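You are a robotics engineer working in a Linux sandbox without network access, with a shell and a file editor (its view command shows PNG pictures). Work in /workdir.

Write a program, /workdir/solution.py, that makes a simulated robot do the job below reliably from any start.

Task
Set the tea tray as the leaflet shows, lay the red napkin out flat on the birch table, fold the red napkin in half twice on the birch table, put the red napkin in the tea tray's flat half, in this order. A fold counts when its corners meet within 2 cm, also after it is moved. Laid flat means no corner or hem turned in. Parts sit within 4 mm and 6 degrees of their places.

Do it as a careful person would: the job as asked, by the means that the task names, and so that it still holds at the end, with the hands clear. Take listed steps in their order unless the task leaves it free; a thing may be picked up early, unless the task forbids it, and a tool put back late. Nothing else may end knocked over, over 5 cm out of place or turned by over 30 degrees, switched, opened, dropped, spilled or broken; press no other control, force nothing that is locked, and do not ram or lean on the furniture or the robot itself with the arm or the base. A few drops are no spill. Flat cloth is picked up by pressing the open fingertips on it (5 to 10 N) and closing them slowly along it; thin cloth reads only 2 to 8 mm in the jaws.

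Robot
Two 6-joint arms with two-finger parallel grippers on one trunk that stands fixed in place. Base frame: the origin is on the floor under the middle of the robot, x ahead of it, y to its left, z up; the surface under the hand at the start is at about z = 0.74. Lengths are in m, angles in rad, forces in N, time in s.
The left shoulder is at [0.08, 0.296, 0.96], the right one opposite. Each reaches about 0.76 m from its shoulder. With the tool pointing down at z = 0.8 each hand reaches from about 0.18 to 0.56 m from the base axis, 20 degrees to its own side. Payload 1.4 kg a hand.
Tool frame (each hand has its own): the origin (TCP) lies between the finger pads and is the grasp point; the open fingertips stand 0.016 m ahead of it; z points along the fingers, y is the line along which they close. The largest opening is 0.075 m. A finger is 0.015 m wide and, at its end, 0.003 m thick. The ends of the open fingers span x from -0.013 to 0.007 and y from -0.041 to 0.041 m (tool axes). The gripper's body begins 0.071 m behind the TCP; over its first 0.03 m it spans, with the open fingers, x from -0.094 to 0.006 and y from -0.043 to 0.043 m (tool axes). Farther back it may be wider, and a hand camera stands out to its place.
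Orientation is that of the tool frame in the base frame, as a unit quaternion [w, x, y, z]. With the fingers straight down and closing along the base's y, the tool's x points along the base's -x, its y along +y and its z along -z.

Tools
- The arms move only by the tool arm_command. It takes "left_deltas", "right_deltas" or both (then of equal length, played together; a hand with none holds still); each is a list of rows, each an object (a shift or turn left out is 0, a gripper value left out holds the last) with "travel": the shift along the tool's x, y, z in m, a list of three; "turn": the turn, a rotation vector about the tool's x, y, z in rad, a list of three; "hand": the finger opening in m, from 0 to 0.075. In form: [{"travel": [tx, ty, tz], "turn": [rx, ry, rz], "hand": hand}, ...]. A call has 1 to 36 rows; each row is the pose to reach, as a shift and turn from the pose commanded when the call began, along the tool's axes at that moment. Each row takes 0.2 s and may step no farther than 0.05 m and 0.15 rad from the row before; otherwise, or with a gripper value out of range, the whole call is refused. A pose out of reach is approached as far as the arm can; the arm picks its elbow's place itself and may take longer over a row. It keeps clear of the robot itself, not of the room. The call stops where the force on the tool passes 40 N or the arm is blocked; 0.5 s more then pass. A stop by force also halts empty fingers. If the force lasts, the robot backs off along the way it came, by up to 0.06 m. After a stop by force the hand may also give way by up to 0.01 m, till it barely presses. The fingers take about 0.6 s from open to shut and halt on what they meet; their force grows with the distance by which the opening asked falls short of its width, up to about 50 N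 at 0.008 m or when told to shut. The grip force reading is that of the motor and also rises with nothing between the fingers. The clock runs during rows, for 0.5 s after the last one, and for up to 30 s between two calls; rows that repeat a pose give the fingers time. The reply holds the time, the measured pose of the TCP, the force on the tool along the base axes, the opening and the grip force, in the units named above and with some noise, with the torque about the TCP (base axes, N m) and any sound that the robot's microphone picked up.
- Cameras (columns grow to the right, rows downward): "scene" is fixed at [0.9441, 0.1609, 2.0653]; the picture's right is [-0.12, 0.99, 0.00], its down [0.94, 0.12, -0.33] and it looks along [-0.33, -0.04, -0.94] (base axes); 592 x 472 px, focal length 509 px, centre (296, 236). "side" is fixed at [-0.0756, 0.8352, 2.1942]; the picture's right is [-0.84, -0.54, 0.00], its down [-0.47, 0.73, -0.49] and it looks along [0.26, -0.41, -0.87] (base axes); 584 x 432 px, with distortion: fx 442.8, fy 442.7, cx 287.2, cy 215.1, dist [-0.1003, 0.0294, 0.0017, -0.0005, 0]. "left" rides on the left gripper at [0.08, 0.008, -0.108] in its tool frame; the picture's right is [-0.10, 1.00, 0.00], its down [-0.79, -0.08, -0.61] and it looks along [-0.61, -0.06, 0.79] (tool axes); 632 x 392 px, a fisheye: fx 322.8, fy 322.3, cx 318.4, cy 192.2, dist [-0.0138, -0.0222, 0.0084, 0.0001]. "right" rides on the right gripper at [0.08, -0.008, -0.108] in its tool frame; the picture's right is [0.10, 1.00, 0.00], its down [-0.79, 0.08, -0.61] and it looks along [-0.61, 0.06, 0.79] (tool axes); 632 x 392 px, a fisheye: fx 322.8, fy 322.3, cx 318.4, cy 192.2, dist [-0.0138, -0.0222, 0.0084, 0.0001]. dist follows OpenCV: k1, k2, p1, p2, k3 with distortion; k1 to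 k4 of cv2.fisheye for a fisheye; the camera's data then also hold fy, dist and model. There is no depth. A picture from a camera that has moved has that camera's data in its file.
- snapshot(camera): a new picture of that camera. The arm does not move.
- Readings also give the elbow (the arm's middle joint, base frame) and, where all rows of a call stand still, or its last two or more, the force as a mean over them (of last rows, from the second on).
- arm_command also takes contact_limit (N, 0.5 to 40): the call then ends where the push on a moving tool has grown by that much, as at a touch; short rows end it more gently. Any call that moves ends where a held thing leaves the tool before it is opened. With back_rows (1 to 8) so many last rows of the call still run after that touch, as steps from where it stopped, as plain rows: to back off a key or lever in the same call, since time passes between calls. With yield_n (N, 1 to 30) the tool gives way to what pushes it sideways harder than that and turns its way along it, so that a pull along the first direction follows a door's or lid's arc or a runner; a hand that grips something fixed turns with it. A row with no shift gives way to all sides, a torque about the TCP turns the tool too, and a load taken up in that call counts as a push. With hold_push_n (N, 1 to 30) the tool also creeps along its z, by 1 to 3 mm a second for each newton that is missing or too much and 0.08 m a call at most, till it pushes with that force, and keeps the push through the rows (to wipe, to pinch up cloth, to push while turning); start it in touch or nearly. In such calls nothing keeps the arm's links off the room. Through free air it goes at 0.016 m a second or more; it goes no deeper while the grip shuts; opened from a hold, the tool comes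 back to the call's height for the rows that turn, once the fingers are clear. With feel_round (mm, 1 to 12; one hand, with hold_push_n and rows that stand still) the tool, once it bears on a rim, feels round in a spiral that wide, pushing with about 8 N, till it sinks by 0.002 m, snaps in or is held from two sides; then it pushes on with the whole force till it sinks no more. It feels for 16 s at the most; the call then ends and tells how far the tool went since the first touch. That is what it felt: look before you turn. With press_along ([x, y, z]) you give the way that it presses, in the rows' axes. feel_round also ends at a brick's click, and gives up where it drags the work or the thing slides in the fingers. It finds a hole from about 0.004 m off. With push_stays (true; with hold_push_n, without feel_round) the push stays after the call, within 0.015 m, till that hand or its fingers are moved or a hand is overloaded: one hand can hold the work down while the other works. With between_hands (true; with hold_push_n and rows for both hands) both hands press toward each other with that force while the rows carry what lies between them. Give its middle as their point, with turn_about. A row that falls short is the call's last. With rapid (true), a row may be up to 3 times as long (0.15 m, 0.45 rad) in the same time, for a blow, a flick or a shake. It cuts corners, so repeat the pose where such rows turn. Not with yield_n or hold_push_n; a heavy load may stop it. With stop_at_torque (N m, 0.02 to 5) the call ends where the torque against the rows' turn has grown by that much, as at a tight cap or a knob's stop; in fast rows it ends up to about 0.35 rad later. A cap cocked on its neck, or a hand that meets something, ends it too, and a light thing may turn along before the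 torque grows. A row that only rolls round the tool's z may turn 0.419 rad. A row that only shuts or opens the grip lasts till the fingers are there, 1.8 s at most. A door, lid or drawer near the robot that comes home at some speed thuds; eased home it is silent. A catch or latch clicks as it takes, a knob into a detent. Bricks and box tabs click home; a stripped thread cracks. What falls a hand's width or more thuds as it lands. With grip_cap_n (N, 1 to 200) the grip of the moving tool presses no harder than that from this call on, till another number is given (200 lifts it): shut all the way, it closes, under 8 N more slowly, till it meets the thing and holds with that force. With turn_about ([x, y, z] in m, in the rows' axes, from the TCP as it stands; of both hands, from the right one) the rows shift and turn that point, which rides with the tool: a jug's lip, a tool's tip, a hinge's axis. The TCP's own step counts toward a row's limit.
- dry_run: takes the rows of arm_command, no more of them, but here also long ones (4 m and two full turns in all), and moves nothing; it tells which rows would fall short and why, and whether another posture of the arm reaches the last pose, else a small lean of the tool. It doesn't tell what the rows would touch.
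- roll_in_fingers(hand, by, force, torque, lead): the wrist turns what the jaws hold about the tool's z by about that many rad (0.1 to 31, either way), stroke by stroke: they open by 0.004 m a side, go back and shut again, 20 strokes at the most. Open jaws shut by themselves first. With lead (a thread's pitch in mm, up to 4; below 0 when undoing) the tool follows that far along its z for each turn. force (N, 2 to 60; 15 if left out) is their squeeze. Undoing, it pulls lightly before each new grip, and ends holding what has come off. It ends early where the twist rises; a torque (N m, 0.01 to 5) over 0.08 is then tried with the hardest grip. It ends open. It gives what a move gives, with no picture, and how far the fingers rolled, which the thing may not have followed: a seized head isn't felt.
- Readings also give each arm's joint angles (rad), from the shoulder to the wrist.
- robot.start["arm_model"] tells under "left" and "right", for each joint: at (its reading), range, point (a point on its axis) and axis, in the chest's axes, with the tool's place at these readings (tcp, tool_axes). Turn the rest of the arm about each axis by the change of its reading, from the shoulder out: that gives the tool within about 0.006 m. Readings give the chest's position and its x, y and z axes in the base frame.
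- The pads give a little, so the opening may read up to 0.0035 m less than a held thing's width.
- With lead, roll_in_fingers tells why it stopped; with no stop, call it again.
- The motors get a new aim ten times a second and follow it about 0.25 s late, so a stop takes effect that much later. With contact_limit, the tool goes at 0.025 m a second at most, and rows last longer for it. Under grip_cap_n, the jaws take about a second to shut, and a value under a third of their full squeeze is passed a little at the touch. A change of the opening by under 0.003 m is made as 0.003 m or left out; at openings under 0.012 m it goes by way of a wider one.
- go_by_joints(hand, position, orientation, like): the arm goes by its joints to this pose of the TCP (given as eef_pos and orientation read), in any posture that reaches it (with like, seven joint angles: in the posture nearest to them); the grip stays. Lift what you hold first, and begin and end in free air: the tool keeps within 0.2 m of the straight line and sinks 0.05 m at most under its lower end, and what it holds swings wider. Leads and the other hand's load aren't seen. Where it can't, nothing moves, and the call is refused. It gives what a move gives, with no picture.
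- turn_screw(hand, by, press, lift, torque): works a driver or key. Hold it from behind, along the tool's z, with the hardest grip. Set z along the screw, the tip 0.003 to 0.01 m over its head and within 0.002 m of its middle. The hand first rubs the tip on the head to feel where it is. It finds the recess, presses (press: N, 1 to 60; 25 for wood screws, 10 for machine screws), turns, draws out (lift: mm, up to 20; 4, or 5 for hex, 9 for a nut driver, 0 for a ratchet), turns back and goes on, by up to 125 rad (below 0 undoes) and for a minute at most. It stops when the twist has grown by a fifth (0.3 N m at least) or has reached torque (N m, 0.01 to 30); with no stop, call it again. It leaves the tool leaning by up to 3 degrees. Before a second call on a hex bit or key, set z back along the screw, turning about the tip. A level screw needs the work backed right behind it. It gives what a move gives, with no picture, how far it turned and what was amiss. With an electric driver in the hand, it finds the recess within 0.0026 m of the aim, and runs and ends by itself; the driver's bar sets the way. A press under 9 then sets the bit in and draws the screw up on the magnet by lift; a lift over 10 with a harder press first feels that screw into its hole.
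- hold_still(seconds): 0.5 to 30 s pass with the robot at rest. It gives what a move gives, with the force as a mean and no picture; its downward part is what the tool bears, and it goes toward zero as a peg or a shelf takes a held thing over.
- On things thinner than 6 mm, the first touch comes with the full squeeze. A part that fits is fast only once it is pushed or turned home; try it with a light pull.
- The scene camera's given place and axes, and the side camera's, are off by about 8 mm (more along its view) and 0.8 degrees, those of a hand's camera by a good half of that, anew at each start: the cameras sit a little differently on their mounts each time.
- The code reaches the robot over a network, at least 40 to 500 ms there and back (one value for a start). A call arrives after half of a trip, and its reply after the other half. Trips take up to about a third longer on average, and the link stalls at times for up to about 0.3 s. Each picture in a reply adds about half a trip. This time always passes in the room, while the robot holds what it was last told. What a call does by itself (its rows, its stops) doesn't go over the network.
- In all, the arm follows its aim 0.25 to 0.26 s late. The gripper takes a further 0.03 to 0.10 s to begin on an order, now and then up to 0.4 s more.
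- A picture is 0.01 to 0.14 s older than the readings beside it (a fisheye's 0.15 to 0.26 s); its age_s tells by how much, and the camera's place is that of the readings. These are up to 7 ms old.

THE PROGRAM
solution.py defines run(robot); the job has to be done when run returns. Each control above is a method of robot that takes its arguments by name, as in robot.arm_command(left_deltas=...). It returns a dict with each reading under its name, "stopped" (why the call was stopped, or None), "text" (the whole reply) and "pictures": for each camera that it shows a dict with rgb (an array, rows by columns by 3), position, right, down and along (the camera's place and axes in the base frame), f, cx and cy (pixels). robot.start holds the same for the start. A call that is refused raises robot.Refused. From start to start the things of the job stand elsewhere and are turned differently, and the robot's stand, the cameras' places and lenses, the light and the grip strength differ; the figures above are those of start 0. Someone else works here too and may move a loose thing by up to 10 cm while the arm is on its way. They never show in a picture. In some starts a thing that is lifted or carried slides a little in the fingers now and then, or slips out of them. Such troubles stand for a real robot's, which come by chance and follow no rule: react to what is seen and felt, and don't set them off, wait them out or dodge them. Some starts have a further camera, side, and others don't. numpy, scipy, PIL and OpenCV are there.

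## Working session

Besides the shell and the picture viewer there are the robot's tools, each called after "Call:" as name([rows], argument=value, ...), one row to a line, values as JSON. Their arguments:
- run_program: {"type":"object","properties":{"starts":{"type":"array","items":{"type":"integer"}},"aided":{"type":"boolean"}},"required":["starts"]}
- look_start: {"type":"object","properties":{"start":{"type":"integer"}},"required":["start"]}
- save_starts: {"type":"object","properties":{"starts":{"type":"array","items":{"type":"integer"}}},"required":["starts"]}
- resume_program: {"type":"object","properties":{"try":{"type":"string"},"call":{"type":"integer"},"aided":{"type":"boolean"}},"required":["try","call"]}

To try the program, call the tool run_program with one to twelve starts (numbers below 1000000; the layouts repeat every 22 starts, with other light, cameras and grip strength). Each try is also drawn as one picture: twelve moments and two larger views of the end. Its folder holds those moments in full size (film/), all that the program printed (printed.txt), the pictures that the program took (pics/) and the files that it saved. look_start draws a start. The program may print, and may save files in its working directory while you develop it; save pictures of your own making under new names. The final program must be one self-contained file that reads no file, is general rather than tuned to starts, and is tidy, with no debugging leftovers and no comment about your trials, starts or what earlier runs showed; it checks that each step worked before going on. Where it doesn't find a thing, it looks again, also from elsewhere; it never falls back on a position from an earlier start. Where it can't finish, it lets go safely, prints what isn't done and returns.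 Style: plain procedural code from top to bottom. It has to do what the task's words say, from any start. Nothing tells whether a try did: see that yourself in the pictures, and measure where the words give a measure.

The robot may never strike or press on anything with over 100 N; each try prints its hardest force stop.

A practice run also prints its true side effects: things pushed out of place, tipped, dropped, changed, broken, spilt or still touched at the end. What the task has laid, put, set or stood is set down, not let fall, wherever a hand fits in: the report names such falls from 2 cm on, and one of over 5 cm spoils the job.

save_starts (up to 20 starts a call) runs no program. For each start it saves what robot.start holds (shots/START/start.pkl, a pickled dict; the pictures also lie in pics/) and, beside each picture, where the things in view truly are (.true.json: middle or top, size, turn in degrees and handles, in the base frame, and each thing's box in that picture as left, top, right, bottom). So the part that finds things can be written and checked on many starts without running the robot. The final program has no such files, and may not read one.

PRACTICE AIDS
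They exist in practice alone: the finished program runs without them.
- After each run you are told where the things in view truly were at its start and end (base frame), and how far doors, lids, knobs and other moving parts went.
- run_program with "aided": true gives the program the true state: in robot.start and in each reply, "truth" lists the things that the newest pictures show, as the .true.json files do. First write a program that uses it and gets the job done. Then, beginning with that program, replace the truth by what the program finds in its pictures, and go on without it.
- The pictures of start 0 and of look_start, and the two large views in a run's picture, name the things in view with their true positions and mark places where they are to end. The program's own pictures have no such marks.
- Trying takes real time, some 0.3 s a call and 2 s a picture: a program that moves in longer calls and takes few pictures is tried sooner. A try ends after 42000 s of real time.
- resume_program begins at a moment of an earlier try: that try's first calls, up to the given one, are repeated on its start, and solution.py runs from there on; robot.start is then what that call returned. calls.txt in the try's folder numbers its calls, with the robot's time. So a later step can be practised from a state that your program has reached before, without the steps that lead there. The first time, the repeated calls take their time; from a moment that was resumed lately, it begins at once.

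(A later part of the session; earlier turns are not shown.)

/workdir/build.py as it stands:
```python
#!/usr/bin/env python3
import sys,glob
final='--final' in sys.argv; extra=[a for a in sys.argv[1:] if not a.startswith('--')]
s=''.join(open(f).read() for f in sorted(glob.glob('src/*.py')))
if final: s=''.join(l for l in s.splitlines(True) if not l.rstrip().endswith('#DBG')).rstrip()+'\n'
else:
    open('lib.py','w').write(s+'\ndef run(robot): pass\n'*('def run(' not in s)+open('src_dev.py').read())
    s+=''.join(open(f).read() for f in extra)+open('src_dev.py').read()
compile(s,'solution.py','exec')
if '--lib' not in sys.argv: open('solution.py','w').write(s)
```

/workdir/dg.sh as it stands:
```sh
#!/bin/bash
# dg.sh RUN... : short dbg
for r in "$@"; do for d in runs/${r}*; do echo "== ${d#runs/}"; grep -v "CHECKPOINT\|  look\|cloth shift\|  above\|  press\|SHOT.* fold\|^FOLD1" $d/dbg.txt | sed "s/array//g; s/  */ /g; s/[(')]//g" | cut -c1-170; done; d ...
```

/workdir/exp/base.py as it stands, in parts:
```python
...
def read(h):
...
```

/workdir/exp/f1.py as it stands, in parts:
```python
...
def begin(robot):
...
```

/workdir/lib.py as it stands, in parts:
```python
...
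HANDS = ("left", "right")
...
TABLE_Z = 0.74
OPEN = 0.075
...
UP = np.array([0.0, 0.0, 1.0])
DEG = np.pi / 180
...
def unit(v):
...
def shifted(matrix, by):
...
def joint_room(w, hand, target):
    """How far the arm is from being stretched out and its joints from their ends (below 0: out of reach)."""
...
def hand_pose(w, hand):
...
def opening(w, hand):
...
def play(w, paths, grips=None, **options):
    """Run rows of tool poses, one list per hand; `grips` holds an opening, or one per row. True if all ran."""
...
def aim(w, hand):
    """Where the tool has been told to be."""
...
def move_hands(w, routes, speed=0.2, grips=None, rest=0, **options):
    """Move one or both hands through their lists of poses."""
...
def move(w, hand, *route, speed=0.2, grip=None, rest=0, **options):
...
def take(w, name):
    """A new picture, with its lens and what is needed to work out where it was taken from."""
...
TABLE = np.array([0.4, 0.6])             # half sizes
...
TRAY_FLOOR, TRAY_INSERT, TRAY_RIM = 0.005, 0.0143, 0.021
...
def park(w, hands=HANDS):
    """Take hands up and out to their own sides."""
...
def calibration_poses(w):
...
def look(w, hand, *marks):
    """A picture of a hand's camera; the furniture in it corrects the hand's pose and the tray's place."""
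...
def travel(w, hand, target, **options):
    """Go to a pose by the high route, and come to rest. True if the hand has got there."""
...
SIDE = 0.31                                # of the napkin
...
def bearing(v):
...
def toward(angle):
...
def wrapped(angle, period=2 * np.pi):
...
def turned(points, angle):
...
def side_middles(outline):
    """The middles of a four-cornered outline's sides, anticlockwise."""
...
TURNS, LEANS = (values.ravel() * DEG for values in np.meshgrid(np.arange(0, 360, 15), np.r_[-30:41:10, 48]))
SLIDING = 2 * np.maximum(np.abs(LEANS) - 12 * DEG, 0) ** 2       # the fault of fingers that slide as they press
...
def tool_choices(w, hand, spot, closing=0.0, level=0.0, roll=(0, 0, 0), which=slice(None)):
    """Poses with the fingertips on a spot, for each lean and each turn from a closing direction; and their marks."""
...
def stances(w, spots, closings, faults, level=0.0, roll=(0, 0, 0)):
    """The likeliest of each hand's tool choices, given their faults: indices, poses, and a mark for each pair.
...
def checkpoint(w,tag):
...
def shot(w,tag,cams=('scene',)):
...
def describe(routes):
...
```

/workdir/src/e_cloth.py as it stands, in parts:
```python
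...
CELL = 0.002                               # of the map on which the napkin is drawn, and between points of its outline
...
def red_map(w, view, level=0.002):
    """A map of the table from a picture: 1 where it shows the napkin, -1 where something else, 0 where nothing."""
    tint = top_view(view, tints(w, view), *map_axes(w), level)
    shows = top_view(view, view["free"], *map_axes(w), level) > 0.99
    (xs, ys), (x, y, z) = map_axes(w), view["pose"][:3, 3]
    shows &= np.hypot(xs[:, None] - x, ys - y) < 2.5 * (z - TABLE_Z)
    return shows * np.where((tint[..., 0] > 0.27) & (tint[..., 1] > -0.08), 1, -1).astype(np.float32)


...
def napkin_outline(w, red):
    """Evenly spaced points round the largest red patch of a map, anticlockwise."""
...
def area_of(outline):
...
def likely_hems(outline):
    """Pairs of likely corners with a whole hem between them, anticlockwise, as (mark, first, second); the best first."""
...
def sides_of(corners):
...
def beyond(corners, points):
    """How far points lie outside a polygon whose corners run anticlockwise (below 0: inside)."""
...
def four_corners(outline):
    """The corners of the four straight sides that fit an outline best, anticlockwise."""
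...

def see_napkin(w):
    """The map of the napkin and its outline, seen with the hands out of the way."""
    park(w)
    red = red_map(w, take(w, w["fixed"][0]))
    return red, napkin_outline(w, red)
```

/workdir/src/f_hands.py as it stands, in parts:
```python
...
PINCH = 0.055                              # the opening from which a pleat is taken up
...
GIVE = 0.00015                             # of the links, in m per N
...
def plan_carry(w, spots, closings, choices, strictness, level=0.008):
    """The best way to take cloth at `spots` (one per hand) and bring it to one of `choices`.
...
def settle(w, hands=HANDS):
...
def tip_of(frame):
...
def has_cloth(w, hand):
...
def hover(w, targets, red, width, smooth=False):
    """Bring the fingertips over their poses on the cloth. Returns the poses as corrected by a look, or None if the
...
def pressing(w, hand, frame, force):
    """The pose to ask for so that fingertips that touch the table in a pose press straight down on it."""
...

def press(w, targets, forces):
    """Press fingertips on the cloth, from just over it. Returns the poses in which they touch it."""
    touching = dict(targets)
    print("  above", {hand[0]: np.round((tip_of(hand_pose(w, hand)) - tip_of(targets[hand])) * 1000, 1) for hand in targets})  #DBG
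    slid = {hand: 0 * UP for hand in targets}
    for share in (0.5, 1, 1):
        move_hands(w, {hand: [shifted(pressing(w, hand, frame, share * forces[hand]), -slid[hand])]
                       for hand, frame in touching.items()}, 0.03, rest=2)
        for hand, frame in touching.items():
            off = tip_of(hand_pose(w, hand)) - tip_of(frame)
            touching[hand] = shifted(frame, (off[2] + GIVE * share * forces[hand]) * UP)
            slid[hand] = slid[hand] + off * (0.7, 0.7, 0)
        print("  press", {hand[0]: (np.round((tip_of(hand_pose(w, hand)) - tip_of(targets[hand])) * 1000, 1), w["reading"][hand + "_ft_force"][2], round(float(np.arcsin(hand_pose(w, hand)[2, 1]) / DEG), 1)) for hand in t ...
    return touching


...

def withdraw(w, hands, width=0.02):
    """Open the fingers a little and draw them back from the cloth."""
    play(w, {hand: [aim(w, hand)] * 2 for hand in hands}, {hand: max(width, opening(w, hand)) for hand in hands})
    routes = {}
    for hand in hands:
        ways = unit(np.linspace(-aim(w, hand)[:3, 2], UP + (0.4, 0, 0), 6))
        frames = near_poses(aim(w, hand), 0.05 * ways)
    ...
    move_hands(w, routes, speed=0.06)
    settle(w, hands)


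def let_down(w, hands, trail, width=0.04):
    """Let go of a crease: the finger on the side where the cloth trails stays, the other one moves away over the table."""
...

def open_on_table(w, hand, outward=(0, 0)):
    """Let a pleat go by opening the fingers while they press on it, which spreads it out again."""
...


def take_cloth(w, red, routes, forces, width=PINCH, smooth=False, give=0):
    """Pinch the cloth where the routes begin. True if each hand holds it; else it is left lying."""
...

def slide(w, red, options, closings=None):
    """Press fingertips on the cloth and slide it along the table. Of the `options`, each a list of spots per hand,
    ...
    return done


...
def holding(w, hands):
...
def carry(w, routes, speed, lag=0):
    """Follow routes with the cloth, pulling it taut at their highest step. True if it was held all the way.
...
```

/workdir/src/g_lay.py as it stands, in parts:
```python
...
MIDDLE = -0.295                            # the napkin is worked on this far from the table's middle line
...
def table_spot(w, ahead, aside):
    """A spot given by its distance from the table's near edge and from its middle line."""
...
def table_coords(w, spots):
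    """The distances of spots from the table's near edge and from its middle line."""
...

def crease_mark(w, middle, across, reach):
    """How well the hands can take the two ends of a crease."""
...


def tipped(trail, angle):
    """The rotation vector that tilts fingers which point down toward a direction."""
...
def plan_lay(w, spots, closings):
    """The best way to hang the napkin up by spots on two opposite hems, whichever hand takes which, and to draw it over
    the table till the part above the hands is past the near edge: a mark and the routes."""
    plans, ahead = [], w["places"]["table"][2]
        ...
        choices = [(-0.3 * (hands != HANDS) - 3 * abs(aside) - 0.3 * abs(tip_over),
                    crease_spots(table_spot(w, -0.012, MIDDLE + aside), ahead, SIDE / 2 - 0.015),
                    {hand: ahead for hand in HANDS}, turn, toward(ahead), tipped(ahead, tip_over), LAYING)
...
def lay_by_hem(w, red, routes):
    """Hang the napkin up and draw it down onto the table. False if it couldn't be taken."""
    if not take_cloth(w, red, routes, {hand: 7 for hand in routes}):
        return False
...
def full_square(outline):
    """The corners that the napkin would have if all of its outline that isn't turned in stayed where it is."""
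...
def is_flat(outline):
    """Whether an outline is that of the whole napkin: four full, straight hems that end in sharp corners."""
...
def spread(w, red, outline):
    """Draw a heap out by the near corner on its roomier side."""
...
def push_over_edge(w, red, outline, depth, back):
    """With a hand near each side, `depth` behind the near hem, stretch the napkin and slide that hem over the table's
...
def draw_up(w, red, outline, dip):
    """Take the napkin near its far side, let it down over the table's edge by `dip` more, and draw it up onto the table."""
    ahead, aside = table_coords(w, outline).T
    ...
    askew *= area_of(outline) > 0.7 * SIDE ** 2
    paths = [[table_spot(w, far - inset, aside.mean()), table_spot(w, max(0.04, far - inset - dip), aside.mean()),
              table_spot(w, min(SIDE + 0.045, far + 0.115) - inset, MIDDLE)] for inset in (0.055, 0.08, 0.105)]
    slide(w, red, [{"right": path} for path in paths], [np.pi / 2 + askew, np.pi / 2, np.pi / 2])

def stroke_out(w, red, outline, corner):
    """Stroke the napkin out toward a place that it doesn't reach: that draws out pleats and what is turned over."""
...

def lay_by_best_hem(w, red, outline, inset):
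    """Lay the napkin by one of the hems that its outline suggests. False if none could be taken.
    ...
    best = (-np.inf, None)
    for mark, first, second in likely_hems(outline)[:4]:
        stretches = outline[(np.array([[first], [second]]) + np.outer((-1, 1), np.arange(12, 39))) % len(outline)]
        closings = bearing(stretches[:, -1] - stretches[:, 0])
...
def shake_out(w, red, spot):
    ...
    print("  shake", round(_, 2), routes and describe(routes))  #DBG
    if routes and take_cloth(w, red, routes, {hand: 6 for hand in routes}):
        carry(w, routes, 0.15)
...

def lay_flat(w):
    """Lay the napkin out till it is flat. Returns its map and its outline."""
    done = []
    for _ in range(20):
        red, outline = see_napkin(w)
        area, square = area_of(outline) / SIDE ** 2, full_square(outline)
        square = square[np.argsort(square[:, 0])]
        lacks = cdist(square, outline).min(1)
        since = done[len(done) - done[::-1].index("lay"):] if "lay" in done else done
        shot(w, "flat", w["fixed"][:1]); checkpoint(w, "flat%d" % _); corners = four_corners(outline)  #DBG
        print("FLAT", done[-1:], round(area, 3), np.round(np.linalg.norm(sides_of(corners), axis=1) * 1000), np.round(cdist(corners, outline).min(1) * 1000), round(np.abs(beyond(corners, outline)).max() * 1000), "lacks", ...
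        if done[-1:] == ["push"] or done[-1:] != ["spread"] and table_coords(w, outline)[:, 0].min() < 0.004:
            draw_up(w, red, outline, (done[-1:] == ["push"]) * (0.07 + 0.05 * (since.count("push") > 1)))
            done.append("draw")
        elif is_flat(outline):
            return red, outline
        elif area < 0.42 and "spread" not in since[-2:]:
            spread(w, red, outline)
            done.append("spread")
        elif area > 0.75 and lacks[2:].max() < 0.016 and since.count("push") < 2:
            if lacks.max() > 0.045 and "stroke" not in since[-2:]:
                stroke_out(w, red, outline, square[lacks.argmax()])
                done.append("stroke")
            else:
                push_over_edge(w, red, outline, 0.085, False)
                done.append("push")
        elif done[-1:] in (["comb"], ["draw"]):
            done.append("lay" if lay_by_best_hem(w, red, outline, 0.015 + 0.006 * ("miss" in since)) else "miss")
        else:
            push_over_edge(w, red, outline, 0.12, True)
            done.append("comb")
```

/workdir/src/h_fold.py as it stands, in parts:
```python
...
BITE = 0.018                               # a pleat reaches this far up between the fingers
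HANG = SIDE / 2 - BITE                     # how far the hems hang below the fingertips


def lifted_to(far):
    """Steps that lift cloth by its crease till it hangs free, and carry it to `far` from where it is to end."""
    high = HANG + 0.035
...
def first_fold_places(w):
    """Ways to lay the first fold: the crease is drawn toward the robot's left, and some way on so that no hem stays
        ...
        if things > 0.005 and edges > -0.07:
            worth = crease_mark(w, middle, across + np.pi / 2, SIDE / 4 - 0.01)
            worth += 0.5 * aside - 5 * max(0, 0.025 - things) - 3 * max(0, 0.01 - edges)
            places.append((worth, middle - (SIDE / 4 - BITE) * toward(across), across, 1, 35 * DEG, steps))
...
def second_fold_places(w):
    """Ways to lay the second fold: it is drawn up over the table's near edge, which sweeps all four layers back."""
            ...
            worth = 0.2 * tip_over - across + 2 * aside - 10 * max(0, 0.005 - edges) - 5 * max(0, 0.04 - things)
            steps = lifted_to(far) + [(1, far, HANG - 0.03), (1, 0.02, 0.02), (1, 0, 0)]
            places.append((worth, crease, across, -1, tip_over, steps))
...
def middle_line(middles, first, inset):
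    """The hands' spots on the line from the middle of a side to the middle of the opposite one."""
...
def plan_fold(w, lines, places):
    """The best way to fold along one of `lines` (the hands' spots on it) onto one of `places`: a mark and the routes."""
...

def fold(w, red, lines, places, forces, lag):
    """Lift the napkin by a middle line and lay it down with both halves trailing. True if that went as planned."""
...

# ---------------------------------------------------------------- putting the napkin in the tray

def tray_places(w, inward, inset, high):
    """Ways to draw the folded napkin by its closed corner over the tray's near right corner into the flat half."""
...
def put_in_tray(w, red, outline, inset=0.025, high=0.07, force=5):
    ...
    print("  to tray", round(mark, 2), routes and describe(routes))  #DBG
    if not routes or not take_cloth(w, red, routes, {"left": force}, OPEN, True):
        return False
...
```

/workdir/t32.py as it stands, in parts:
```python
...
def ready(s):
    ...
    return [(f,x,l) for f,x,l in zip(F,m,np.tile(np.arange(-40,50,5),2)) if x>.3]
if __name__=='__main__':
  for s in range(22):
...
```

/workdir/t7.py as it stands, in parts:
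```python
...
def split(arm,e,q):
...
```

Call:
resume_program(try="054_start208", call=170, aided=true)

```text
start 208: the program ran to its end; ended at 408 s after 63 calls; force stops 0; side effects: none; picture: runs/109_start208/film.png
truly, at the start (base frame, m): wooden tea tray middle [0.51, 0.38, 0.751], turned -90.0 degrees; tea cup middle [0.261, 0.623, 0.781], turned 161.0 degrees; mint tea tin middle [0.265, 0.33, 0.776], turned 120.0 degrees; sugar pot middle [0.368, 0.233, 0.767], turned -83.0 degrees; tea infuser middle [0.371, 0.626, 0.772], turned -72.0 degrees; cup lid middle [0.267, 0.42, 0.761], turned 122.0 degrees; sugar pot lid middle [0.294, 0.174, 0.757], turned -114.0 degrees; red napkin middle [0.37, -0.21, 0.757], its own corners [[0.397, -0.118, 0.757], [0.402, -0.218, 0.741], [0.412, -0.364, 0.741], [0.248, -0.178, 0.741]], 37% lying open; birch table top [0.63, 0.22, 0.74], turned -90.0 degrees; tea tray's flat half top [0.51, 0.304, 0.745], turned -90.0 degrees; drying board middle [0.315, 0.39, 0.744], turned -90.0 degrees
truly, at the end (base frame, m): wooden tea tray middle [0.51, 0.38, 0.751], turned -90.0 degrees; tea cup middle [0.261, 0.623, 0.781], turned 161.0 degrees; mint tea tin middle [0.265, 0.33, 0.776], turned 120.0 degrees; sugar pot middle [0.368, 0.233, 0.767], turned -83.0 degrees; tea infuser middle [0.371, 0.626, 0.772], turned -72.0 degrees; cup lid middle [0.267, 0.42, 0.761], turned 122.0 degrees; sugar pot lid middle [0.294, 0.174, 0.757], turned -114.0 degrees; red napkin middle [0.334, -0.042, 0.747], its own corners [[0.267, -0.083, 0.741], [0.259, -0.106, 0.742], [0.25, -0.102, 0.741], [0.253, -0.08, 0.741]], 25% lying open; birch table top [0.63, 0.22, 0.74], turned -90.0 degrees; tea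 tray's flat half top [0.51, 0.304, 0.745], turned -90.0 degrees; moisture meter middle [0.25, -0.567, 0.91], turned 90.0 degrees; copper watering jug middle [0.038, -0.631, 0.962], turned -70.0 degrees; drying board middle [0.315, 0.39, 0.744], turned -90.0 degrees; seedling tray middle [0.52, -0.61, 0.934], turned 90.0 degrees; soaking bowl middle [-0.17, -0.58, 0.928], turned 90.0 degrees
```

Call:
resume_program(try="054_start208", call=170, aided=true)

```text
start 208: the program ran to its end; ended at 404 s after 64 calls; force stops 0; side effects: none; picture: runs/110_start208/film.png
truly, at the start (base frame, m): wooden tea tray middle [0.51, 0.38, 0.751], turned -90.0 degrees; tea cup middle [0.261, 0.623, 0.781], turned 161.0 degrees; mint tea tin middle [0.265, 0.33, 0.776], turned 120.0 degrees; sugar pot middle [0.368, 0.233, 0.767], turned -83.0 degrees; tea infuser middle [0.371, 0.626, 0.772], turned -72.0 degrees; cup lid middle [0.267, 0.42, 0.761], turned 122.0 degrees; sugar pot lid middle [0.294, 0.174, 0.757], turned -114.0 degrees; red napkin middle [0.37, -0.21, 0.757], its own corners [[0.397, -0.118, 0.757], [0.402, -0.218, 0.741], [0.412, -0.364, 0.741], [0.248, -0.178, 0.741]], 37% lying open; birch table top [0.63, 0.22, 0.74], turned -90.0 degrees; tea tray's flat half top [0.51, 0.304, 0.745], turned -90.0 degrees; drying board middle [0.315, 0.39, 0.744], turned -90.0 degrees
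truly, at the end (base frame, m): wooden tea tray middle [0.51, 0.38, 0.751], turned -90.0 degrees; tea cup middle [0.261, 0.623, 0.781], turned 161.0 degrees; mint tea tin middle [0.265, 0.33, 0.776], turned 120.0 degrees; sugar pot middle [0.368, 0.233, 0.767], turned -83.0 degrees; tea infuser middle [0.371, 0.626, 0.772], turned -72.0 degrees; cup lid middle [0.267, 0.42, 0.761], turned 122.0 degrees; sugar pot lid middle [0.294, 0.174, 0.757], turned -114.0 degrees; red napkin middle [0.337, -0.031, 0.746], its own corners [[0.296, -0.125, 0.741], [0.284, -0.11, 0.743], [0.279, -0.108, 0.741], [0.278, -0.081, 0.741]], 25% lying open; birch table top [0.63, 0.22, 0.74], turned -90.0 degrees; tea tray's flat half top [0.51, 0.304, 0.745], turned -90.0 degrees; moisture meter middle [0.25, -0.567, 0.91], turned 90.0 degrees; copper watering jug middle [0.038, -0.631, 0.962], turned -70.0 degrees; drying board middle [0.315, 0.39, 0.744], turned -90.0 degrees; seedling tray middle [0.52, -0.61, 0.934], turned 90.0 degrees; soaking bowl middle [-0.17, -0.58, 0.928], turned 90.0 degrees
```

```bash
cd /workdir && ./dg.sh 109 110 | grep -v "SHOT.*\(ridge\|took\)"; python3 t55.py 109,110 ridge,took,hang,fold2 7 .55
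```

```text
== 109_start208
0.011, 9, 0.065, 0.058, 0.022, 0.03, slide, 0.042
 fold 0.23 {l: [-58, 40, -90, 41], r: [-238, 30, 90, 48]}
 pinch {l: 0.0019, [ 3.8, -3.4, -0.7]}
 ridge w 0.0019 0.03 F 53.3 0.1 len [279. 283. 8. 5.] z [1. 3. 1. 1.]
 first w 0.0019 0.0046 F 52.7 2.0 len [240. 247. 8. 2.] z [2. 3. 1. 1.]
 level w 0.0019 0.0046 F 52.3 2.1 len [225. 234. 9. 2.] z [2. 3. 1. 1.]
 slid [85. 76.] 0.0038 6.6
 slid [99. 79.] 0.0038 6.5
 slid [113. 82.] 0.0038 6.0
 slid [117. 83.] 0.0038 6.2
 took w 0.0019 0.0027 F 52.7 53.5 len [216. 224. 9. 1.] z [2. 2. 1. 1.]
SHOT 51 hang t 390 open 0.09 top 210 sides [31, 19, 13, 21] diag [22, 25] z [47, 60, 42, 40] w [19, 27]
SHOT 54 laid t 395 open 0.2 top 43 sides [21, 11, 21, 14] diag [24, 25] z [1, 1, 1, 1] w [19, 27]
 !! 58 399.4 [left hand out of reach, approached as far as the arm can: row 5 row 5: joint 4 at its end 1 is at the shoulder; short by 0.012 m and 0.017 rad]
FOLD2 10:24 20:25 21:9 30:14 31:26 32:22 [160. 147. 154. 139.] 6 0.232
 at [[16, 23], [10, -1], [0, 3], [1, 25]]
== 110_start208
0.011, 9, 0.065, 0.058, 0.024, 0.03, 0.008, 0.042
 fold 0.23 {l: [-58, 40, -90, 41], r: [-238, 30, 90, 48]}
 pinch {l: 0.0023, [ 3.1, -3.7, -1. ]}
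 ridge w 0.0023 0.03 F 36.7 0.1 len [279. 282. 7. 5.] z [1. 2. 1. 1.]
 first w 0.0023 0.003 F 37.0 53.2 len [239. 242. 7. 5.] z [1. 3. 1. 1.]
 opened w 0.0023 0.035 F 37.0 0.0 len [240. 244. 7. 4.] z [1. 3. 1. 1.]
 took w 0.0023 0.0038 F 36.9 53.0 len [233. 235. 4. 2.] z [1. 3. 1. 1.]
SHOT 52 hang t 386 open 0.09 top 207 sides [29, 14, 13, 46] diag [34, 22] z [61, 68, 55, 55] w [23, 38]
SHOT 55 laid t 391 open 0.23 top 44 sides [20, 7, 26, 47] diag [25, 29] z [1, 3, 1, 1] w [23, 38]
 !! 59 395.3 [left hand out of reach, approached as far as the arm can: row 5 row 5: joint 4 at its end 1 is at the shoulder; short by 0.012 m and 0.0 rad]
FOLD2 10:19 20:24 21:5 30:47 31:29 32:27 [171. 144. 139. 157.] 14 0.235
 at [[17, -2], [10, 16], [6, 20], [13, 46]]
```

View /workdir/v/a.png

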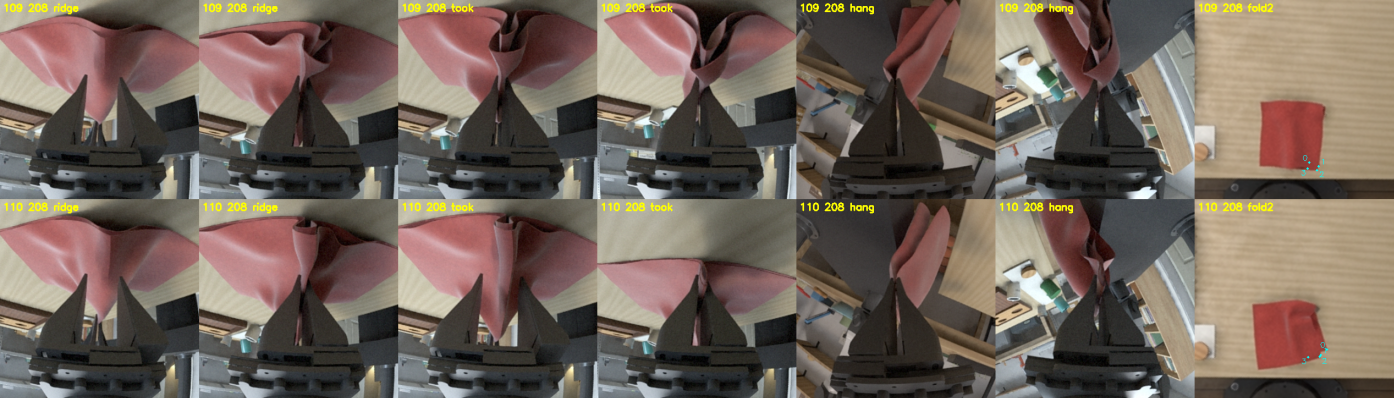

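```bash
cd /workdir && cp -r src src_bak12
python3 - <<'E'
s=open('src/h_fold.py').read()
a=s.index("def fold(w, red"); b=s.index("# ---------------------------------------------------------------- putting")
new='''def lay_crease(w, routes, lag):
    """Lay a held crease down with both halves trailing, and let go. True if it was held all the way."""
    done = carry(w, routes, 0.1, lag)
    w["crease"] = [tip_of(hand_pose(w, hand))[:2] for hand in HANDS]
    let_down(w, HANDS, (tip_of(routes["left"][-2]) - tip_of(routes["left"][-1]))[:2])
    return done


def plan_first_fold(w, middles):
    return plan_fold(w, [middle_line(middles, first, (0.018, 0.018)) for first in range(4)], first_fold_places(w))


def first_fold(w, red, outline):
    """Lift the napkin by the middles of two opposite hems. True if that went as planned."""
    mark, routes = plan_first_fold(w, side_middles(outline))
    print("  fold", round(mark, 2), routes and describe(routes))  #DBG
    return bool(routes) and take_cloth(w, red, routes, 8, smooth=True) and lay_crease(w, routes, 0.012)


def creased_side(w, outline):
    """Which side of the folded napkin is the crease that the hands last held."""
    return np.linalg.norm(side_middles(outline) - np.mean(w["crease"], 0), axis=1).argmin()


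def second_fold(w, red, outline, inset):
    """Fold the halved napkin across. Fingers pressed on its open side would take up the top layer only, so the left
    hand lifts the middle of the crease, `inset` from it, and the right one takes the ridge that this raises in both layers.

    Returns the thickness of what the left hand took up, or None if it didn't get that far.
    """
    line = middle_line(side_middles(outline), creased_side(w, outline), (inset, RIDGE_INSET))
    mark, routes = plan_fold(w, [line], second_fold_places(w))
    print("  fold", round(mark, 2), routes and describe(routes))  #DBG
    targets = routes and hover(w, {hand: route[0] for hand, route in routes.items()}, red, PINCH, True)
    if not targets:
        return None
    left, right = (targets[hand] for hand in HANDS)
    along = unit(tip_of(right) - tip_of(left))
    move(w, "right", shifted(right, 0.06 * UP + 0.03 * along), speed=0.08, grip=0.045)
    pressed = pinch(w, {"left": left}, 9)
    thickness = opening(w, "left")
    if thickness < TWO_LAYERS:
        unpinch(w, pressed)
        withdraw(w, HANDS)
        return thickness
    move(w, "left", shifted(left, RIDGE * UP + 0.008 * along), speed=0.05, rest=2)
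    shot(w, "ridge", ["right"])  #DBG
    ridge = shifted(right, 0.007 * UP - 0.008 * along)
    move(w, "right", shifted(ridge, 0.03 * UP + 0.01 * along), shifted(ridge, 0.004 * UP), speed=0.05)
    settle(w, ["right"])
    move(w, "right", ridge, speed=0.03, rest=2)
    for width in (0.022, 0.01, 0, 0):
        play(w, {"right": [ridge]}, {"right": width})
    shot(w, "took", ["right"])  #DBG
    lay_crease(w, routes, 0)
    return thickness


'''
s=s[:a]+new+s[b:]
s=s.replace('''HANG = SIDE / 2 - BITE                     # how far the hems hang below the fingertips
''','''HANG = SIDE / 2 - BITE                     # how far the hems hang below the fingertips
RIDGE = 0.061                              # for the second fold, the first crease's middle is lifted this high,
RIDGE_INSET = 0.039                        # and the ridge is taken this far from the hems
TWO_LAYERS = 0.0017                        # a pleat of two layers reads thicker than this
''')
s=s.replace('take_cloth(w, red, routes, {"left": force}, OPEN, True)','take_cloth(w, red, routes, force, OPEN, True)')
open('src/h_fold.py','w').write(s)

s=open('src/f_hands.py').read()
a=s.index("def press(w, targets"); b=s.index("def withdraw(")
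new='''def press(w, targets, force):
    """Press fingertips on the cloth, from just over it. Returns the poses in which they touch it."""
    touching, slid = dict(targets), {hand: 0 * UP for hand in targets}
    print("  above", {hand[0]: np.round((tip_of(hand_pose(w, hand)) - tip_of(targets[hand])) * 1000, 1) for hand in targets})  #DBG
    for push in (force / 2, force, force):
        move_hands(w, {hand: [shifted(pressing(w, hand, frame, push), -slid[hand])] for hand, frame in touching.items()},
                   0.03, rest=2)
        for hand, frame in touching.items():
            off = tip_of(hand_pose(w, hand)) - tip_of(frame)
            touching[hand] = shifted(frame, (off[2] + GIVE * push) * UP)
            slid[hand] = slid[hand] + off * (0.7, 0.7, 0)
        print("  press", {hand[0]: (np.round((tip_of(hand_pose(w, hand)) - tip_of(targets[hand])) * 1000, 1), w["reading"][hand + "_ft_force"][2], round(float(np.arcsin(hand_pose(w, hand)[2, 1]) / DEG), 1)) for hand in targets})  #DBG
    return touching


def pinch(w, targets, force):
    """Press open fingertips on the cloth and close them slowly along it. Returns each hand's pressing pose and its
    opening before."""
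    touching = press(w, targets, force)
    pressed = {hand: (aim(w, hand), opening(w, hand)) for hand in targets}
    for share in np.r_[np.linspace(0, 1, 8)[1:], 1]:
        play(w, {hand: [frame] for hand, (frame, _) in pressed.items()},
             {hand: (1 - share) * width for hand, (_, width) in pressed.items()}, grip_cap_n=200)
    print("  pinch", {hand[0]: (opening(w, hand), np.round((tip_of(hand_pose(w, hand)) - tip_of(touching[hand])) * 1000, 1)) for hand in touching})  #DBG
    move_hands(w, {hand: [shifted(frame, 0.003 * UP)] for hand, frame in touching.items()}, 0.05)
    return pressed


def unpinch(w, pressed):
    """Let pleats go by opening the fingers while they press on them, which spreads them out again."""
    pressed = {hand: pressed[hand] for hand in pressed if has_cloth(w, hand)}
    if pressed:
        shares = np.r_[0, np.linspace(0, 1, 8)]
        move_hands(w, {hand: [frame] for hand, (frame, _) in pressed.items()}, 0.03)
        play(w, {hand: [frame] * len(shares) for hand, (frame, _) in pressed.items()},
             {hand: shares * width for hand, (_, width) in pressed.items()})
        move_hands(w, {hand: [shifted(hand_pose(w, hand), 0.008 * UP)] for hand in pressed}, 0.05)


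'''
s=s[:a]+new+s[b:]
a=s.index("def open_on_table("); b=s.index("def slide(")
new='''def take_cloth(w, red, routes, force, width=PINCH, smooth=False):
    """Pinch the cloth where the routes begin. True if each hand holds it; else it is left lying."""
    targets = hover(w, {hand: route[0] for hand, route in routes.items()}, red, width, smooth)
    if targets is None:
        return False
    pressed = pinch(w, targets, force)
    if holding(w, routes):
        return True
    unpinch(w, pressed)
    withdraw(w, list(routes))
    return False


'''
s=s[:a]+new+s[b:]
open('src/f_hands.py','w').write(s)
s=open('src/g_lay.py').read()
s=s.replace("{hand: 7 for hand in routes}","7").replace("{hand: 6 for hand in routes}","6")
open('src/g_lay.py','w').write(s)
E
cat t32.py | head -20
cat > t33.py <<'E'
from t32 import *
import time,lib
def uv(w,p): return tuple(int(x) for x in np.round(table_coords(w,p[:2])*100))
def mids(mid,ang,hv): return mid+turned(np.array([(1,0),(0,1),(-1,0),(0,-1)])*hv,ang)
def D(R): return R and str(describe(R)).replace(' ','').replace("'",'')
def chain(w,u,v,ang):
    m,R=plan_first_fold(w,mids(table_spot(w,u,v),ang*DEG,(SIDE/2,SIDE/2))); out=f'  {u} {v} {ang}: f1 {m:.2f} {D(R)}'
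    if not R: return out
    e=np.array([tip_of(R[h][-1])[:2] for h in HANDS]); c=bearing(e[0]-e[1])-np.pi/2; C=e.mean(0)-BITE*toward(c)
    m,R=plan_fold(w,[{'left':C+.011*toward(c),'right':C+(SIDE/2-RIDGE_INSET)*toward(c)}],second_fold_places(w))
    out+=f' a{round(c/DEG)} C{uv(w,C)} f2 {m:.2f} {D(R)}'
    if not R: return out
    e=np.array([tip_of(R[h][-1])[:2] for h in HANDS]); c=bearing(e[0]-e[1])-np.pi/2; K=e[0]+BITE*toward(c)+.011*toward(c+np.pi/2); inw=c-135*DEG
    m,R=plan_carry(w,{'left':K+.025*toward(inw)},{'left':inw+np.pi/2},tray_places(w,inw,.025,.07),(30,30,3),TRAY_FLOOR+.005)
    return out+f' K{uv(w,K)} tray {m:.2f} {D(R)}'
if __name__=='__main__':
  for s in map(int,sys.argv[1].split(',')):
    w,T=ready(s); print(s,w['places']['table'][:2])
    for a in eval(sys.argv[2]): t=time.time(); print(chain(w,*a),round(time.time()-t),flush=True)
E
./build.py --lib; (python3 t33.py 0,8,12,1 "[(.2,-.295,0),(.17,-.26,0)]" > /tmp/a.txt & python3 t33.py 3,10,6,7 "[(.2,-.295,0),(.17,-.26,0)]" > /tmp/b.txt; wait; cat /tmp/a.txt /tmp/b.txt)
```

```text
from t23 import *
def ready(s):
    w,T=true_world(s); w['parts']={}
    for n in PARTS: w['parts'][n]=goal_of(w,n)[0]
    for h,sd in (('left',1),('right',-1)): w['commanded'][h]=pose((0.22, sd * 0.46, 1.0), tool(sd * 45 * DEG, 0))
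    return w,T
def options(w,h,spot,closing):
    F=np.array([fingertips(spot,closing+np.pi/2+k,l) for k in (0,np.pi) for l in np.arange(-40,50,5)*DEG]); m=pose_marks(w,h,F)
    return [(f,x,l) for f,x,l in zip(F,m,np.tile(np.arange(-40,50,5),2)) if x>.3]
if __name__=='__main__':
  for s in range(22):
    w,T=true_world(s); print(s,np.round(w['places']['table'][:2],2),end='; ')
  print()
  for s in map(int,sys.argv[1:]):
    w,T=ready(s); tb=w['places']['table']; print('layout',s,tb)
    for u in (.10,.14,.18):
      row=[]
      for phi in range(-90,90,15):   # long axis direction
        mid=tb[:2]+(-.4+u,-.28); n=toward(phi*DEG+np.pi/2); best=(-1,0,0)
        for k in (1,-1):
0 [0.63 0.17]
  0.2 -0.295 0: f1 0.68 {l:[(-90,10),(-135,36)],r:[(90,10),(10,31)]} a-46 C(14, -17) f2 0.40 {l:[(-46,40),(-90,41)],r:[(-226,30),(90,48)]} K(17, -15) tray 0.73 {l:[(45,10),(49,42)]} 5
  0.17 -0.26 0: f1 0.69 {l:[(90,20),(12,50)],r:[(90,10),(33,34)]} a-75 C(23, -20) f2 0.40 {l:[(-75,30),(-90,41)],r:[(-255,40),(90,48)]} K(17, -15) tray 0.73 {l:[(45,10),(49,42)]} 4
8 [0.68 0.07]
  0.2 -0.295 0: f1 1.04 {l:[(-90,30),(-117,44)],r:[(90,10),(27,38)]} a-46 C(10, -17) f2 0.44 {l:[(-46,40),(-73,47)],r:[(-46,30),(-90,36)]} K(17, -15) tray -inf None 2
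  0.17 -0.26 0: f1 1.12 {l:[(-90,20),(-117,44)],r:[(90,10),(27,38)]} a-46 C(10, -17) f2 0.44 {l:[(-46,40),(-73,47)],r:[(-46,30),(-90,36)]} K(17, -15) tray -inf None 4
12 [0.68 0.12]
  0.2 -0.295 0: f1 1.17 {l:[(-90,20),(-135,40)],r:[(90,10),(27,38)]} a-45 C(10, -29) f2 -inf None 9
  0.17 -0.26 0: f1 1.19 {l:[(-90,10),(-135,40)],r:[(90,10),(27,38)]} a-45 C(10, -29) f2 -inf None 7
1 [0.73 0.12]
  0.2 -0.295 0: f1 1.06 {l:[(-90,40),(-132,39)],r:[(90,0),(30,35)]} a-60 C(12, -12) f2 0.61 {l:[(-60,40),(-90,41)],r:[(-240,30),(90,31)]} K(17, -15) tray -inf None 3
  0.17 -0.26 0: f1 1.40 {l:[(-90,20),(-132,39)],r:[(90,0),(30,35)]} a-60 C(12, -12) f2 0.61 {l:[(-60,40),(-90,41)],r:[(-240,30),(90,31)]} K(17, -15) tray -inf None 2
3 [0.63 0.12]
  0.2 -0.295 0: f1 1.06 {l:[(-90,10),(-150,40)],r:[(90,10),(65,30)]} a-61 C(21, -15) f2 0.51 {l:[(-61,40),(-73,42)],r:[(-241,30),(90,41)]} K(19, -15) tray 0.78 {l:[(-136,10),(-119,21)]} 4
  0.17 -0.26 0: f1 1.06 {l:[(-90,10),(-150,40)],r:[(90,10),(65,30)]} a-61 C(21, -15) f2 0.51 {l:[(-61,40),(-73,42)],r:[(-241,30),(90,41)]} K(19, -15) tray 0.78 {l:[(-136,10),(-119,21)]} 2
10 [0.63 0.22]
  0.2 -0.295 0: f1 1.05 {l:[(90,20),(15,35)],r:[(90,10),(-20,30)]} a-76 C(18, -26) f2 0.40 {l:[(-76,30),(-90,41)],r:[(-256,40),(90,48)]} K(17, -15) tray 0.77 {l:[(45,10),(45,42)]} 5
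  0.17 -0.26 0: f1 1.11 {l:[(90,10),(30,36)],r:[(90,10),(-5,31)]} a-61 C(16, -27) f2 0.40 {l:[(-61,40),(-90,41)],r:[(-241,30),(90,48)]} K(17, -15) tray 0.77 {l:[(45,10),(45,42)]} 4
6 [0.73 0.17]
  0.2 -0.295 0: f1 1.38 {l:[(90,30),(15,40)],r:[(90,10),(15,40)]} a-75 C(17, -11) f2 0.61 {l:[(-75,30),(-90,31)],r:[(-255,40),(90,41)]} K(17, -15) tray 0.77 {l:[(45,10),(45,42)]} 2
  0.17 -0.26 0: f1 1.64 {l:[(90,20),(15,40)],r:[(90,10),(15,40)]} a-75 C(17, -11) f2 0.61 {l:[(-75,30),(-90,31)],r:[(-255,40),(90,41)]} K(17, -15) tray 0.77 {l:[(45,10),(45,42)]} 2
7 [0.78 0.07]
  0.2 -0.295 0: f1 -inf None 0
  0.17 -0.26 0: f1 -inf None 1
```

```bash
cd /workdir && cat > t64.py <<'E'
from t33 import *
for s in map(int,sys.argv[1].split(',')):
    w,T=ready(s); tb=w['places']['table']; tray=w['places']['tray']; print(s,tb[:2],'tray',np.round(tray,2),uv(w,tray))
    for u,v in ((.17,-.15),(.14,-.15),(.17,-.12)):
        K=table_spot(w,u,v); inw=-135*DEG; askew=30*wrapped(TURNS,np.pi)**2+SLIDING
        F,m=tool_choices(w,'left',K+.025*toward(inw),inw+np.pi/2); i=np.argsort(askew-m)[:3]; print('   take',u,v,[(round(TURNS[k]/DEG),round(LEANS[k]/DEG),round(m[k],2),round(askew[k],2)) for k in i])
    for worth,ends,dirs,turn,trail,tilt,steps in tray_places(w,inw,.025,.07)[::1][3:6]:
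        F,m=tool_choices(w,'left',ends['left'],dirs['left'],TRAY_FLOOR+.005,tilt); ok=np.flatnonzero(askew<1); i=ok[np.argsort(-m[ok])[:3]]; print('   lay',np.round(ends['left'],2),round(np.linalg.norm(tilt)/DEG),[(round(TURNS[k]/DEG),round(LEANS[k]/DEG),round(m[k],2),round(float(joint_room(w,'left',F[k])),2)) for k in i])
E
python3 t64.py 8,1,7 | sed 's/np.float64//g'
```

```text
8 [0.68 0.07] tray [0.56 0.23 0.  ] (28, 16)
   take 0.17 -0.15 [(0, 10, (-0.82), (0.0)), (0, 0, (-0.82), (0.0)), (180, 10, (-0.85), (0.0))]
   take 0.14 -0.15 [(0, 0, (0.58), (0.0)), (180, 20, (0.55), (0.04)), (0, -10, (0.51), (0.0))]
   take 0.17 -0.12 [(180, 10, (0.55), (0.0)), (0, 10, (0.55), (0.0)), (180, 0, (0.48), (0.0))]
   lay [0.62 0.22] 0 [(0, 40, (-0.06), 0.25), (180, -30, (-0.17), -0.01), (180, -20, (-0.31), -0.02)]
   lay [0.62 0.22] 15 [(0, 40, (0.85), 0.61), (0, 30, (0.66), 0.47), (180, -30, (-0.18), 0.0)]
   lay [0.62 0.22] 30 [(0, 20, (0.88), 0.62), (0, 30, (0.67), 0.78), (0, 40, (0.21), 0.89)]
1 [0.73 0.12] tray [0.6  0.33 0.  ] (27, 21)
   take 0.17 -0.15 [(180, 0, (-0.8), (0.0)), (180, -10, (-0.81), (0.0)), (0, 20, (-0.82), (0.04))]
   take 0.14 -0.15 [(180, 0, (0.56), (0.0)), (0, 20, (0.54), (0.04)), (180, 10, (0.5), (0.0))]
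   take 0.17 -0.12 [(180, -10, (0.61), (0.0)), (180, 0, (0.52), (0.0)), (180, -20, (0.5), (0.04))]
   lay [0.66 0.31] 0 [(0, 40, (0.85), 0.16), (0, 48, (-0.32), 0.32), (0, 30, (-0.69), -0.07)]
   lay [0.66 0.31] 15 [(0, 30, (0.92), 0.27), (0, 40, (0.85), 0.47), (0, 20, (0.28), 0.04)]
   lay [0.66 0.31] 30 [(0, 20, (0.88), 0.34), (0, 30, (0.67), 0.55), (0, 10, (0.49), 0.08)]
7 [0.78 0.07] tray [ 0.66  0.28 -0.1 ] (28, 20)
   take 0.17 -0.15 [(165, -30, (-3.25), (2.25)), (165, -20, (-3.6), (2.1)), (180, 0, (-5.75), (0.0))]
   take 0.14 -0.15 [(180, 0, (-4.2), (0.0)), (0, 20, (-4.22), (0.04)), (180, 10, (-4.26), (0.0))]
   take 0.17 -0.12 [(165, -30, (-1.57), (2.25)), (165, -20, (-1.99), (2.1)), (180, -10, (-4.16), (0.0))]
   lay [0.73 0.26] 0 [(0, 48, (-1.58), -0.16), (180, -30, (-2.25), -0.26), (0, 40, (-3.08), -0.35)]
   lay [0.73 0.26] 15 [(0, 40, (-0.21), -0.01), (0, 48, (-0.84), 0.14), (180, -30, (-1.94), -0.22)]
   lay [0.73 0.26] 30 [(0, 30, (0.57), 0.08), (0, 40, (0.21), 0.27), (180, -30, (-1.38), -0.15)]
```

```bash
cd /workdir && python3 - <<'E'
def sub(f,old,new):
    s=open(f).read(); assert old in s,(f,old); open(f,'w').write(s.replace(old,new))
def cut(f,a,b,new):
    s=open(f).read(); i=s.index(a); j=s.index(b,i) if b else len(s); open(f,'w').write(s[:i]+new+s[j:])
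# --- seeing
sub('src/e_cloth.py','''    shows &= np.hypot(xs[:, None] - x, ys - y) < 2.5 * (z - TABLE_Z)
''','''    shows &= np.hypot(xs[:, None] - x, ys - y) < 2.5 * (z - TABLE_Z)
    shows &= (np.abs(xs - w["places"]["table"][0]) < TABLE[0] + 0.02)[:, None] & (ys > w["places"]["table"][1] - TABLE[1] - 0.02)
''')
cut('src/e_cloth.py','def see_napkin',None,'''def shows_napkin(red):
    """Whether a map holds a red patch that is large enough to be the napkin."""
    areas = cv2.connectedComponentsWithStats(np.uint8(red > 0))[2][1:, cv2.CC_STAT_AREA]
    return areas.max(initial=0) * CELL ** 2 > 0.08 * SIDE ** 2


def see_napkin(w):
    """The map of the napkin and its outline, seen with the hands out of the way, or else by their cameras."""
    park(w)
    red = red_map(w, take(w, w["fixed"][0]))
    if not shows_napkin(red):
        for hand, targets in calibration_poses(w).items():
            for target in targets:
                travel(w, hand, target)
                red = np.sign(2 * red_map(w, look(w, hand)) + red)
            park(w, [hand])
    if not shows_napkin(red):
        raise RuntimeError("the napkin is nowhere to be seen on the table")
    return red, napkin_outline(w, red)
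''')
# --- laying
cut('src/g_lay.py','def crease_mark','def tipped','''def taking_mark(w, spots, closing):
    """How well the hands can pinch the cloth at their spots, closing in a direction."""
    askew = {hand: (hand in spots) * (30 * wrapped(TURNS, np.pi) ** 2 + SLIDING) for hand in HANDS}
    which, _, marks = stances(w, spots, {hand: closing for hand in spots}, askew)
    return np.max(marks - np.add.outer(*(askew[hand][which[hand]] for hand in HANDS)) / 2)


''')
sub('src/g_lay.py','''the table till the part above the hands is past the near edge: a mark and the routes."""''','''the table toward the near edge: a mark and the routes."""''')
sub('src/g_lay.py','table_spot(w, -0.012, MIDDLE + aside)','table_spot(w, 0.035, MIDDLE + aside)')
sub('src/g_lay.py','''              table_spot(w, min(SIDE + 0.045, far + 0.115) - inset, MIDDLE)] for inset in (0.055, 0.08, 0.105)]''',
 '''              table_spot(w, min(SIDE + 0.03, far + 0.115) - inset, MIDDLE + 0.02)] for inset in (0.055, 0.08, 0.105)]''')
sub('src/g_lay.py','''    for mark, first, second in likely_hems(outline)[:4]:
''','''    shortest = (SIDE - 0.025) * (area_of(outline) > 0.8 * SIDE ** 2)
    hems = sorted(likely_hems(outline), key=lambda hem: (hem[2] - hem[1]) % len(outline) * CELL < shortest)
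    for mark, first, second in hems[:4]:
        mark *= 1 - 0.8 * ((second - first) % len(outline) * CELL < shortest)
''')
cut('src/g_lay.py','def lay_flat',None,'''def lay_flat(w):
    """Lay the napkin out till it is flat. Returns its map and its outline."""
    done = []
    for _ in range(24):
        red, outline = see_napkin(w)
        area, square = area_of(outline) / SIDE ** 2, full_square(outline)
        square = square[np.argsort(square[:, 0])]
        lacks = cdist(square, outline).min(1)
        since = done[len(done) - done[::-1].index("lay"):] if "lay" in done else done
        overhangs, far_side_flat = table_coords(w, outline)[:, 0].min() < 0.004, area > 0.68 and lacks[2:].max() < 0.016
        shot(w, "flat", w["fixed"][:1]); checkpoint(w, "flat%d" % _); corners = four_corners(outline)  #DBG
        print("FLAT", done[-1:], round(area, 3), np.round(np.linalg.norm(sides_of(corners), axis=1) * 1000), np.round(cdist(corners, outline).min(1) * 1000), round(np.abs(beyond(corners, outline)).max() * 1000), "lacks", np.round(lacks * 1000))  #DBG
        if not overhangs and is_flat(outline):
            return red, outline
        if done[-1:] == ["push"] or done[-1:] == ["lay"] and far_side_flat:
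            draw_up(w, red, outline, 0.12 + 0.035 * since.count("dip"))
            done.append("dip")
        elif overhangs and done[-1:] != ["spread"] and done[-3:] != ["draw"] * 3:
            draw_up(w, red, outline, 0)
            done.append("draw")
        elif area < 0.42 and "spread" not in since[-2:]:
            spread(w, red, outline)
            done.append("spread")
        elif far_side_flat and since.count("push") < 2:
            push_over_edge(w, red, outline, 0.085, False)
            done.append("push")
        elif done[-1:] in (["comb"], ["draw"], ["dip"]):
            done.append("lay" if lay_by_best_hem(w, red, outline, 0.015 + 0.006 * ("miss" in since)) else "miss")
        else:
            push_over_edge(w, red, outline, 0.12, True)
            done.append("comb")
    raise RuntimeError("the napkin could not be laid flat")
''')
sub('src/g_lay.py','''    """Take the napkin near its far side, let it down over the table's edge by `dip` more, and draw it up onto the table."""''',
 '''    """Take the napkin near its far side, let `dip` of its length down over the table's edge, and draw it up again."""''')
sub('src/g_lay.py','table_spot(w, max(0.04, far - inset - dip), aside.mean())','table_spot(w, max(0.04, min(far, SIDE - dip if dip else far) - inset), aside.mean())')
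cut('src/g_lay.py','def stroke_out','def lay_by_best_hem','')
# --- folding
cut('src/h_fold.py','            worth = crease_mark(','            worth += 0.5','''            spots = {"left": middle - (SIDE / 4 - 0.011) * toward(across),
                     "right": middle + (SIDE / 4 - RIDGE_INSET) * toward(across)}
            worth = 1.5 * taking_mark(w, spots, across + np.pi / 2)
''')
sub('src/h_fold.py','''            steps = lifted_to(far) +''','''            corner = crease + 0.05 * toward(across + np.pi / 2)
            worth += min(0.4, taking_mark(w, {"left": corner}, across + 135 * DEG))
            steps = lifted_to(far) +''')
E
./build.py --lib; (python3 t33.py 0,8,12,1,14 "[(.185,-.275,0)]" > /tmp/a.txt & python3 t33.py 3,10,6,16,5 "[(.185,-.275,0)]" > /tmp/b.txt; wait; cat /tmp/a.txt /tmp/b.txt)
```

```text
0 [0.63 0.17]
  0.185 -0.275 0: f1 0.87 {l:[(-90,10),(-150,36)],r:[(90,10),(65,31)]} a-61 C(21, -24) f2 0.80 {l:[(-61,40),(-90,41)],r:[(-241,30),(90,48)]} K(17, -15) tray 0.73 {l:[(45,10),(49,42)]} 6
8 [0.68 0.07]
  0.185 -0.275 0: f1 1.09 {l:[(-90,30),(-117,44)],r:[(90,10),(27,38)]} a-46 C(10, -17) f2 0.78 {l:[(-46,40),(-73,47)],r:[(-46,30),(-90,36)]} K(17, -12) tray 0.34 {l:[(43,10),(45,42)]} 4
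12 [0.68 0.12]
  0.185 -0.275 0: f1 1.11 {l:[(-90,10),(-132,39)],r:[(90,10),(48,39)]} a-60 C(14, -13) f2 1.01 {l:[(-60,30),(-90,31)],r:[(-240,40),(90,41)]} K(17, -15) tray 0.77 {l:[(45,10),(43,42)]} 4
1 [0.73 0.12]
  0.185 -0.275 0: f1 1.32 {l:[(-90,30),(-132,39)],r:[(90,0),(30,35)]} a-60 C(12, -12) f2 0.99 {l:[(-60,40),(-90,41)],r:[(-240,30),(90,31)]} K(17, -12) tray 0.38 {l:[(45,30),(45,33)]} 3
14 [0.68 0.22]
  0.185 -0.275 0: f1 1.54 {l:[(90,10),(15,45)],r:[(90,10),(15,40)]} a-75 C(21, -20) f2 1.06 {l:[(-75,30),(-90,41)],r:[(-255,40),(90,48)]} K(17, -12) tray 0.77 {l:[(45,10),(45,42)]} 4
3 [0.63 0.12]
  0.185 -0.275 0: f1 1.12 {l:[(-90,0),(-150,40)],r:[(90,10),(65,30)]} a-61 C(21, -15) f2 0.91 {l:[(-61,40),(-73,42)],r:[(-241,30),(90,41)]} K(19, -15) tray 0.78 {l:[(-136,10),(-119,21)]} 4
10 [0.63 0.22]
  0.185 -0.275 0: f1 1.21 {l:[(90,10),(9,44)],r:[(90,10),(30,36)]} a-60 C(20, -27) f2 0.80 {l:[(-60,40),(-90,41)],r:[(-240,30),(90,48)]} K(17, -15) tray 0.77 {l:[(45,10),(45,42)]} 5
6 [0.73 0.17]
  0.185 -0.275 0: f1 1.53 {l:[(90,20),(15,40)],r:[(90,10),(15,40)]} a-75 C(17, -11) f2 1.01 {l:[(-75,30),(-90,31)],r:[(-255,40),(90,41)]} K(17, -15) tray 0.77 {l:[(45,10),(45,42)]} 2
16 [0.68 0.17]
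  0.185 -0.275 0: f1 1.30 {l:[(-90,0),(-132,35)],r:[(90,10),(48,34)]} a-60 C(16, -15) f2 1.01 {l:[(-60,30),(-90,31)],r:[(-240,40),(90,41)]} K(17, -15) tray 0.64 {l:[(45,10),(60,35)]} 4
5 [0.73 0.12]
  0.185 -0.275 0: f1 1.31 {l:[(-90,30),(-132,39)],r:[(90,0),(30,35)]} a-60 C(12, -15) f2 0.99 {l:[(-60,40),(-90,41)],r:[(-240,30),(90,31)]} K(17, -12) tray 0.38 {l:[(45,30),(45,42)]} 3
```

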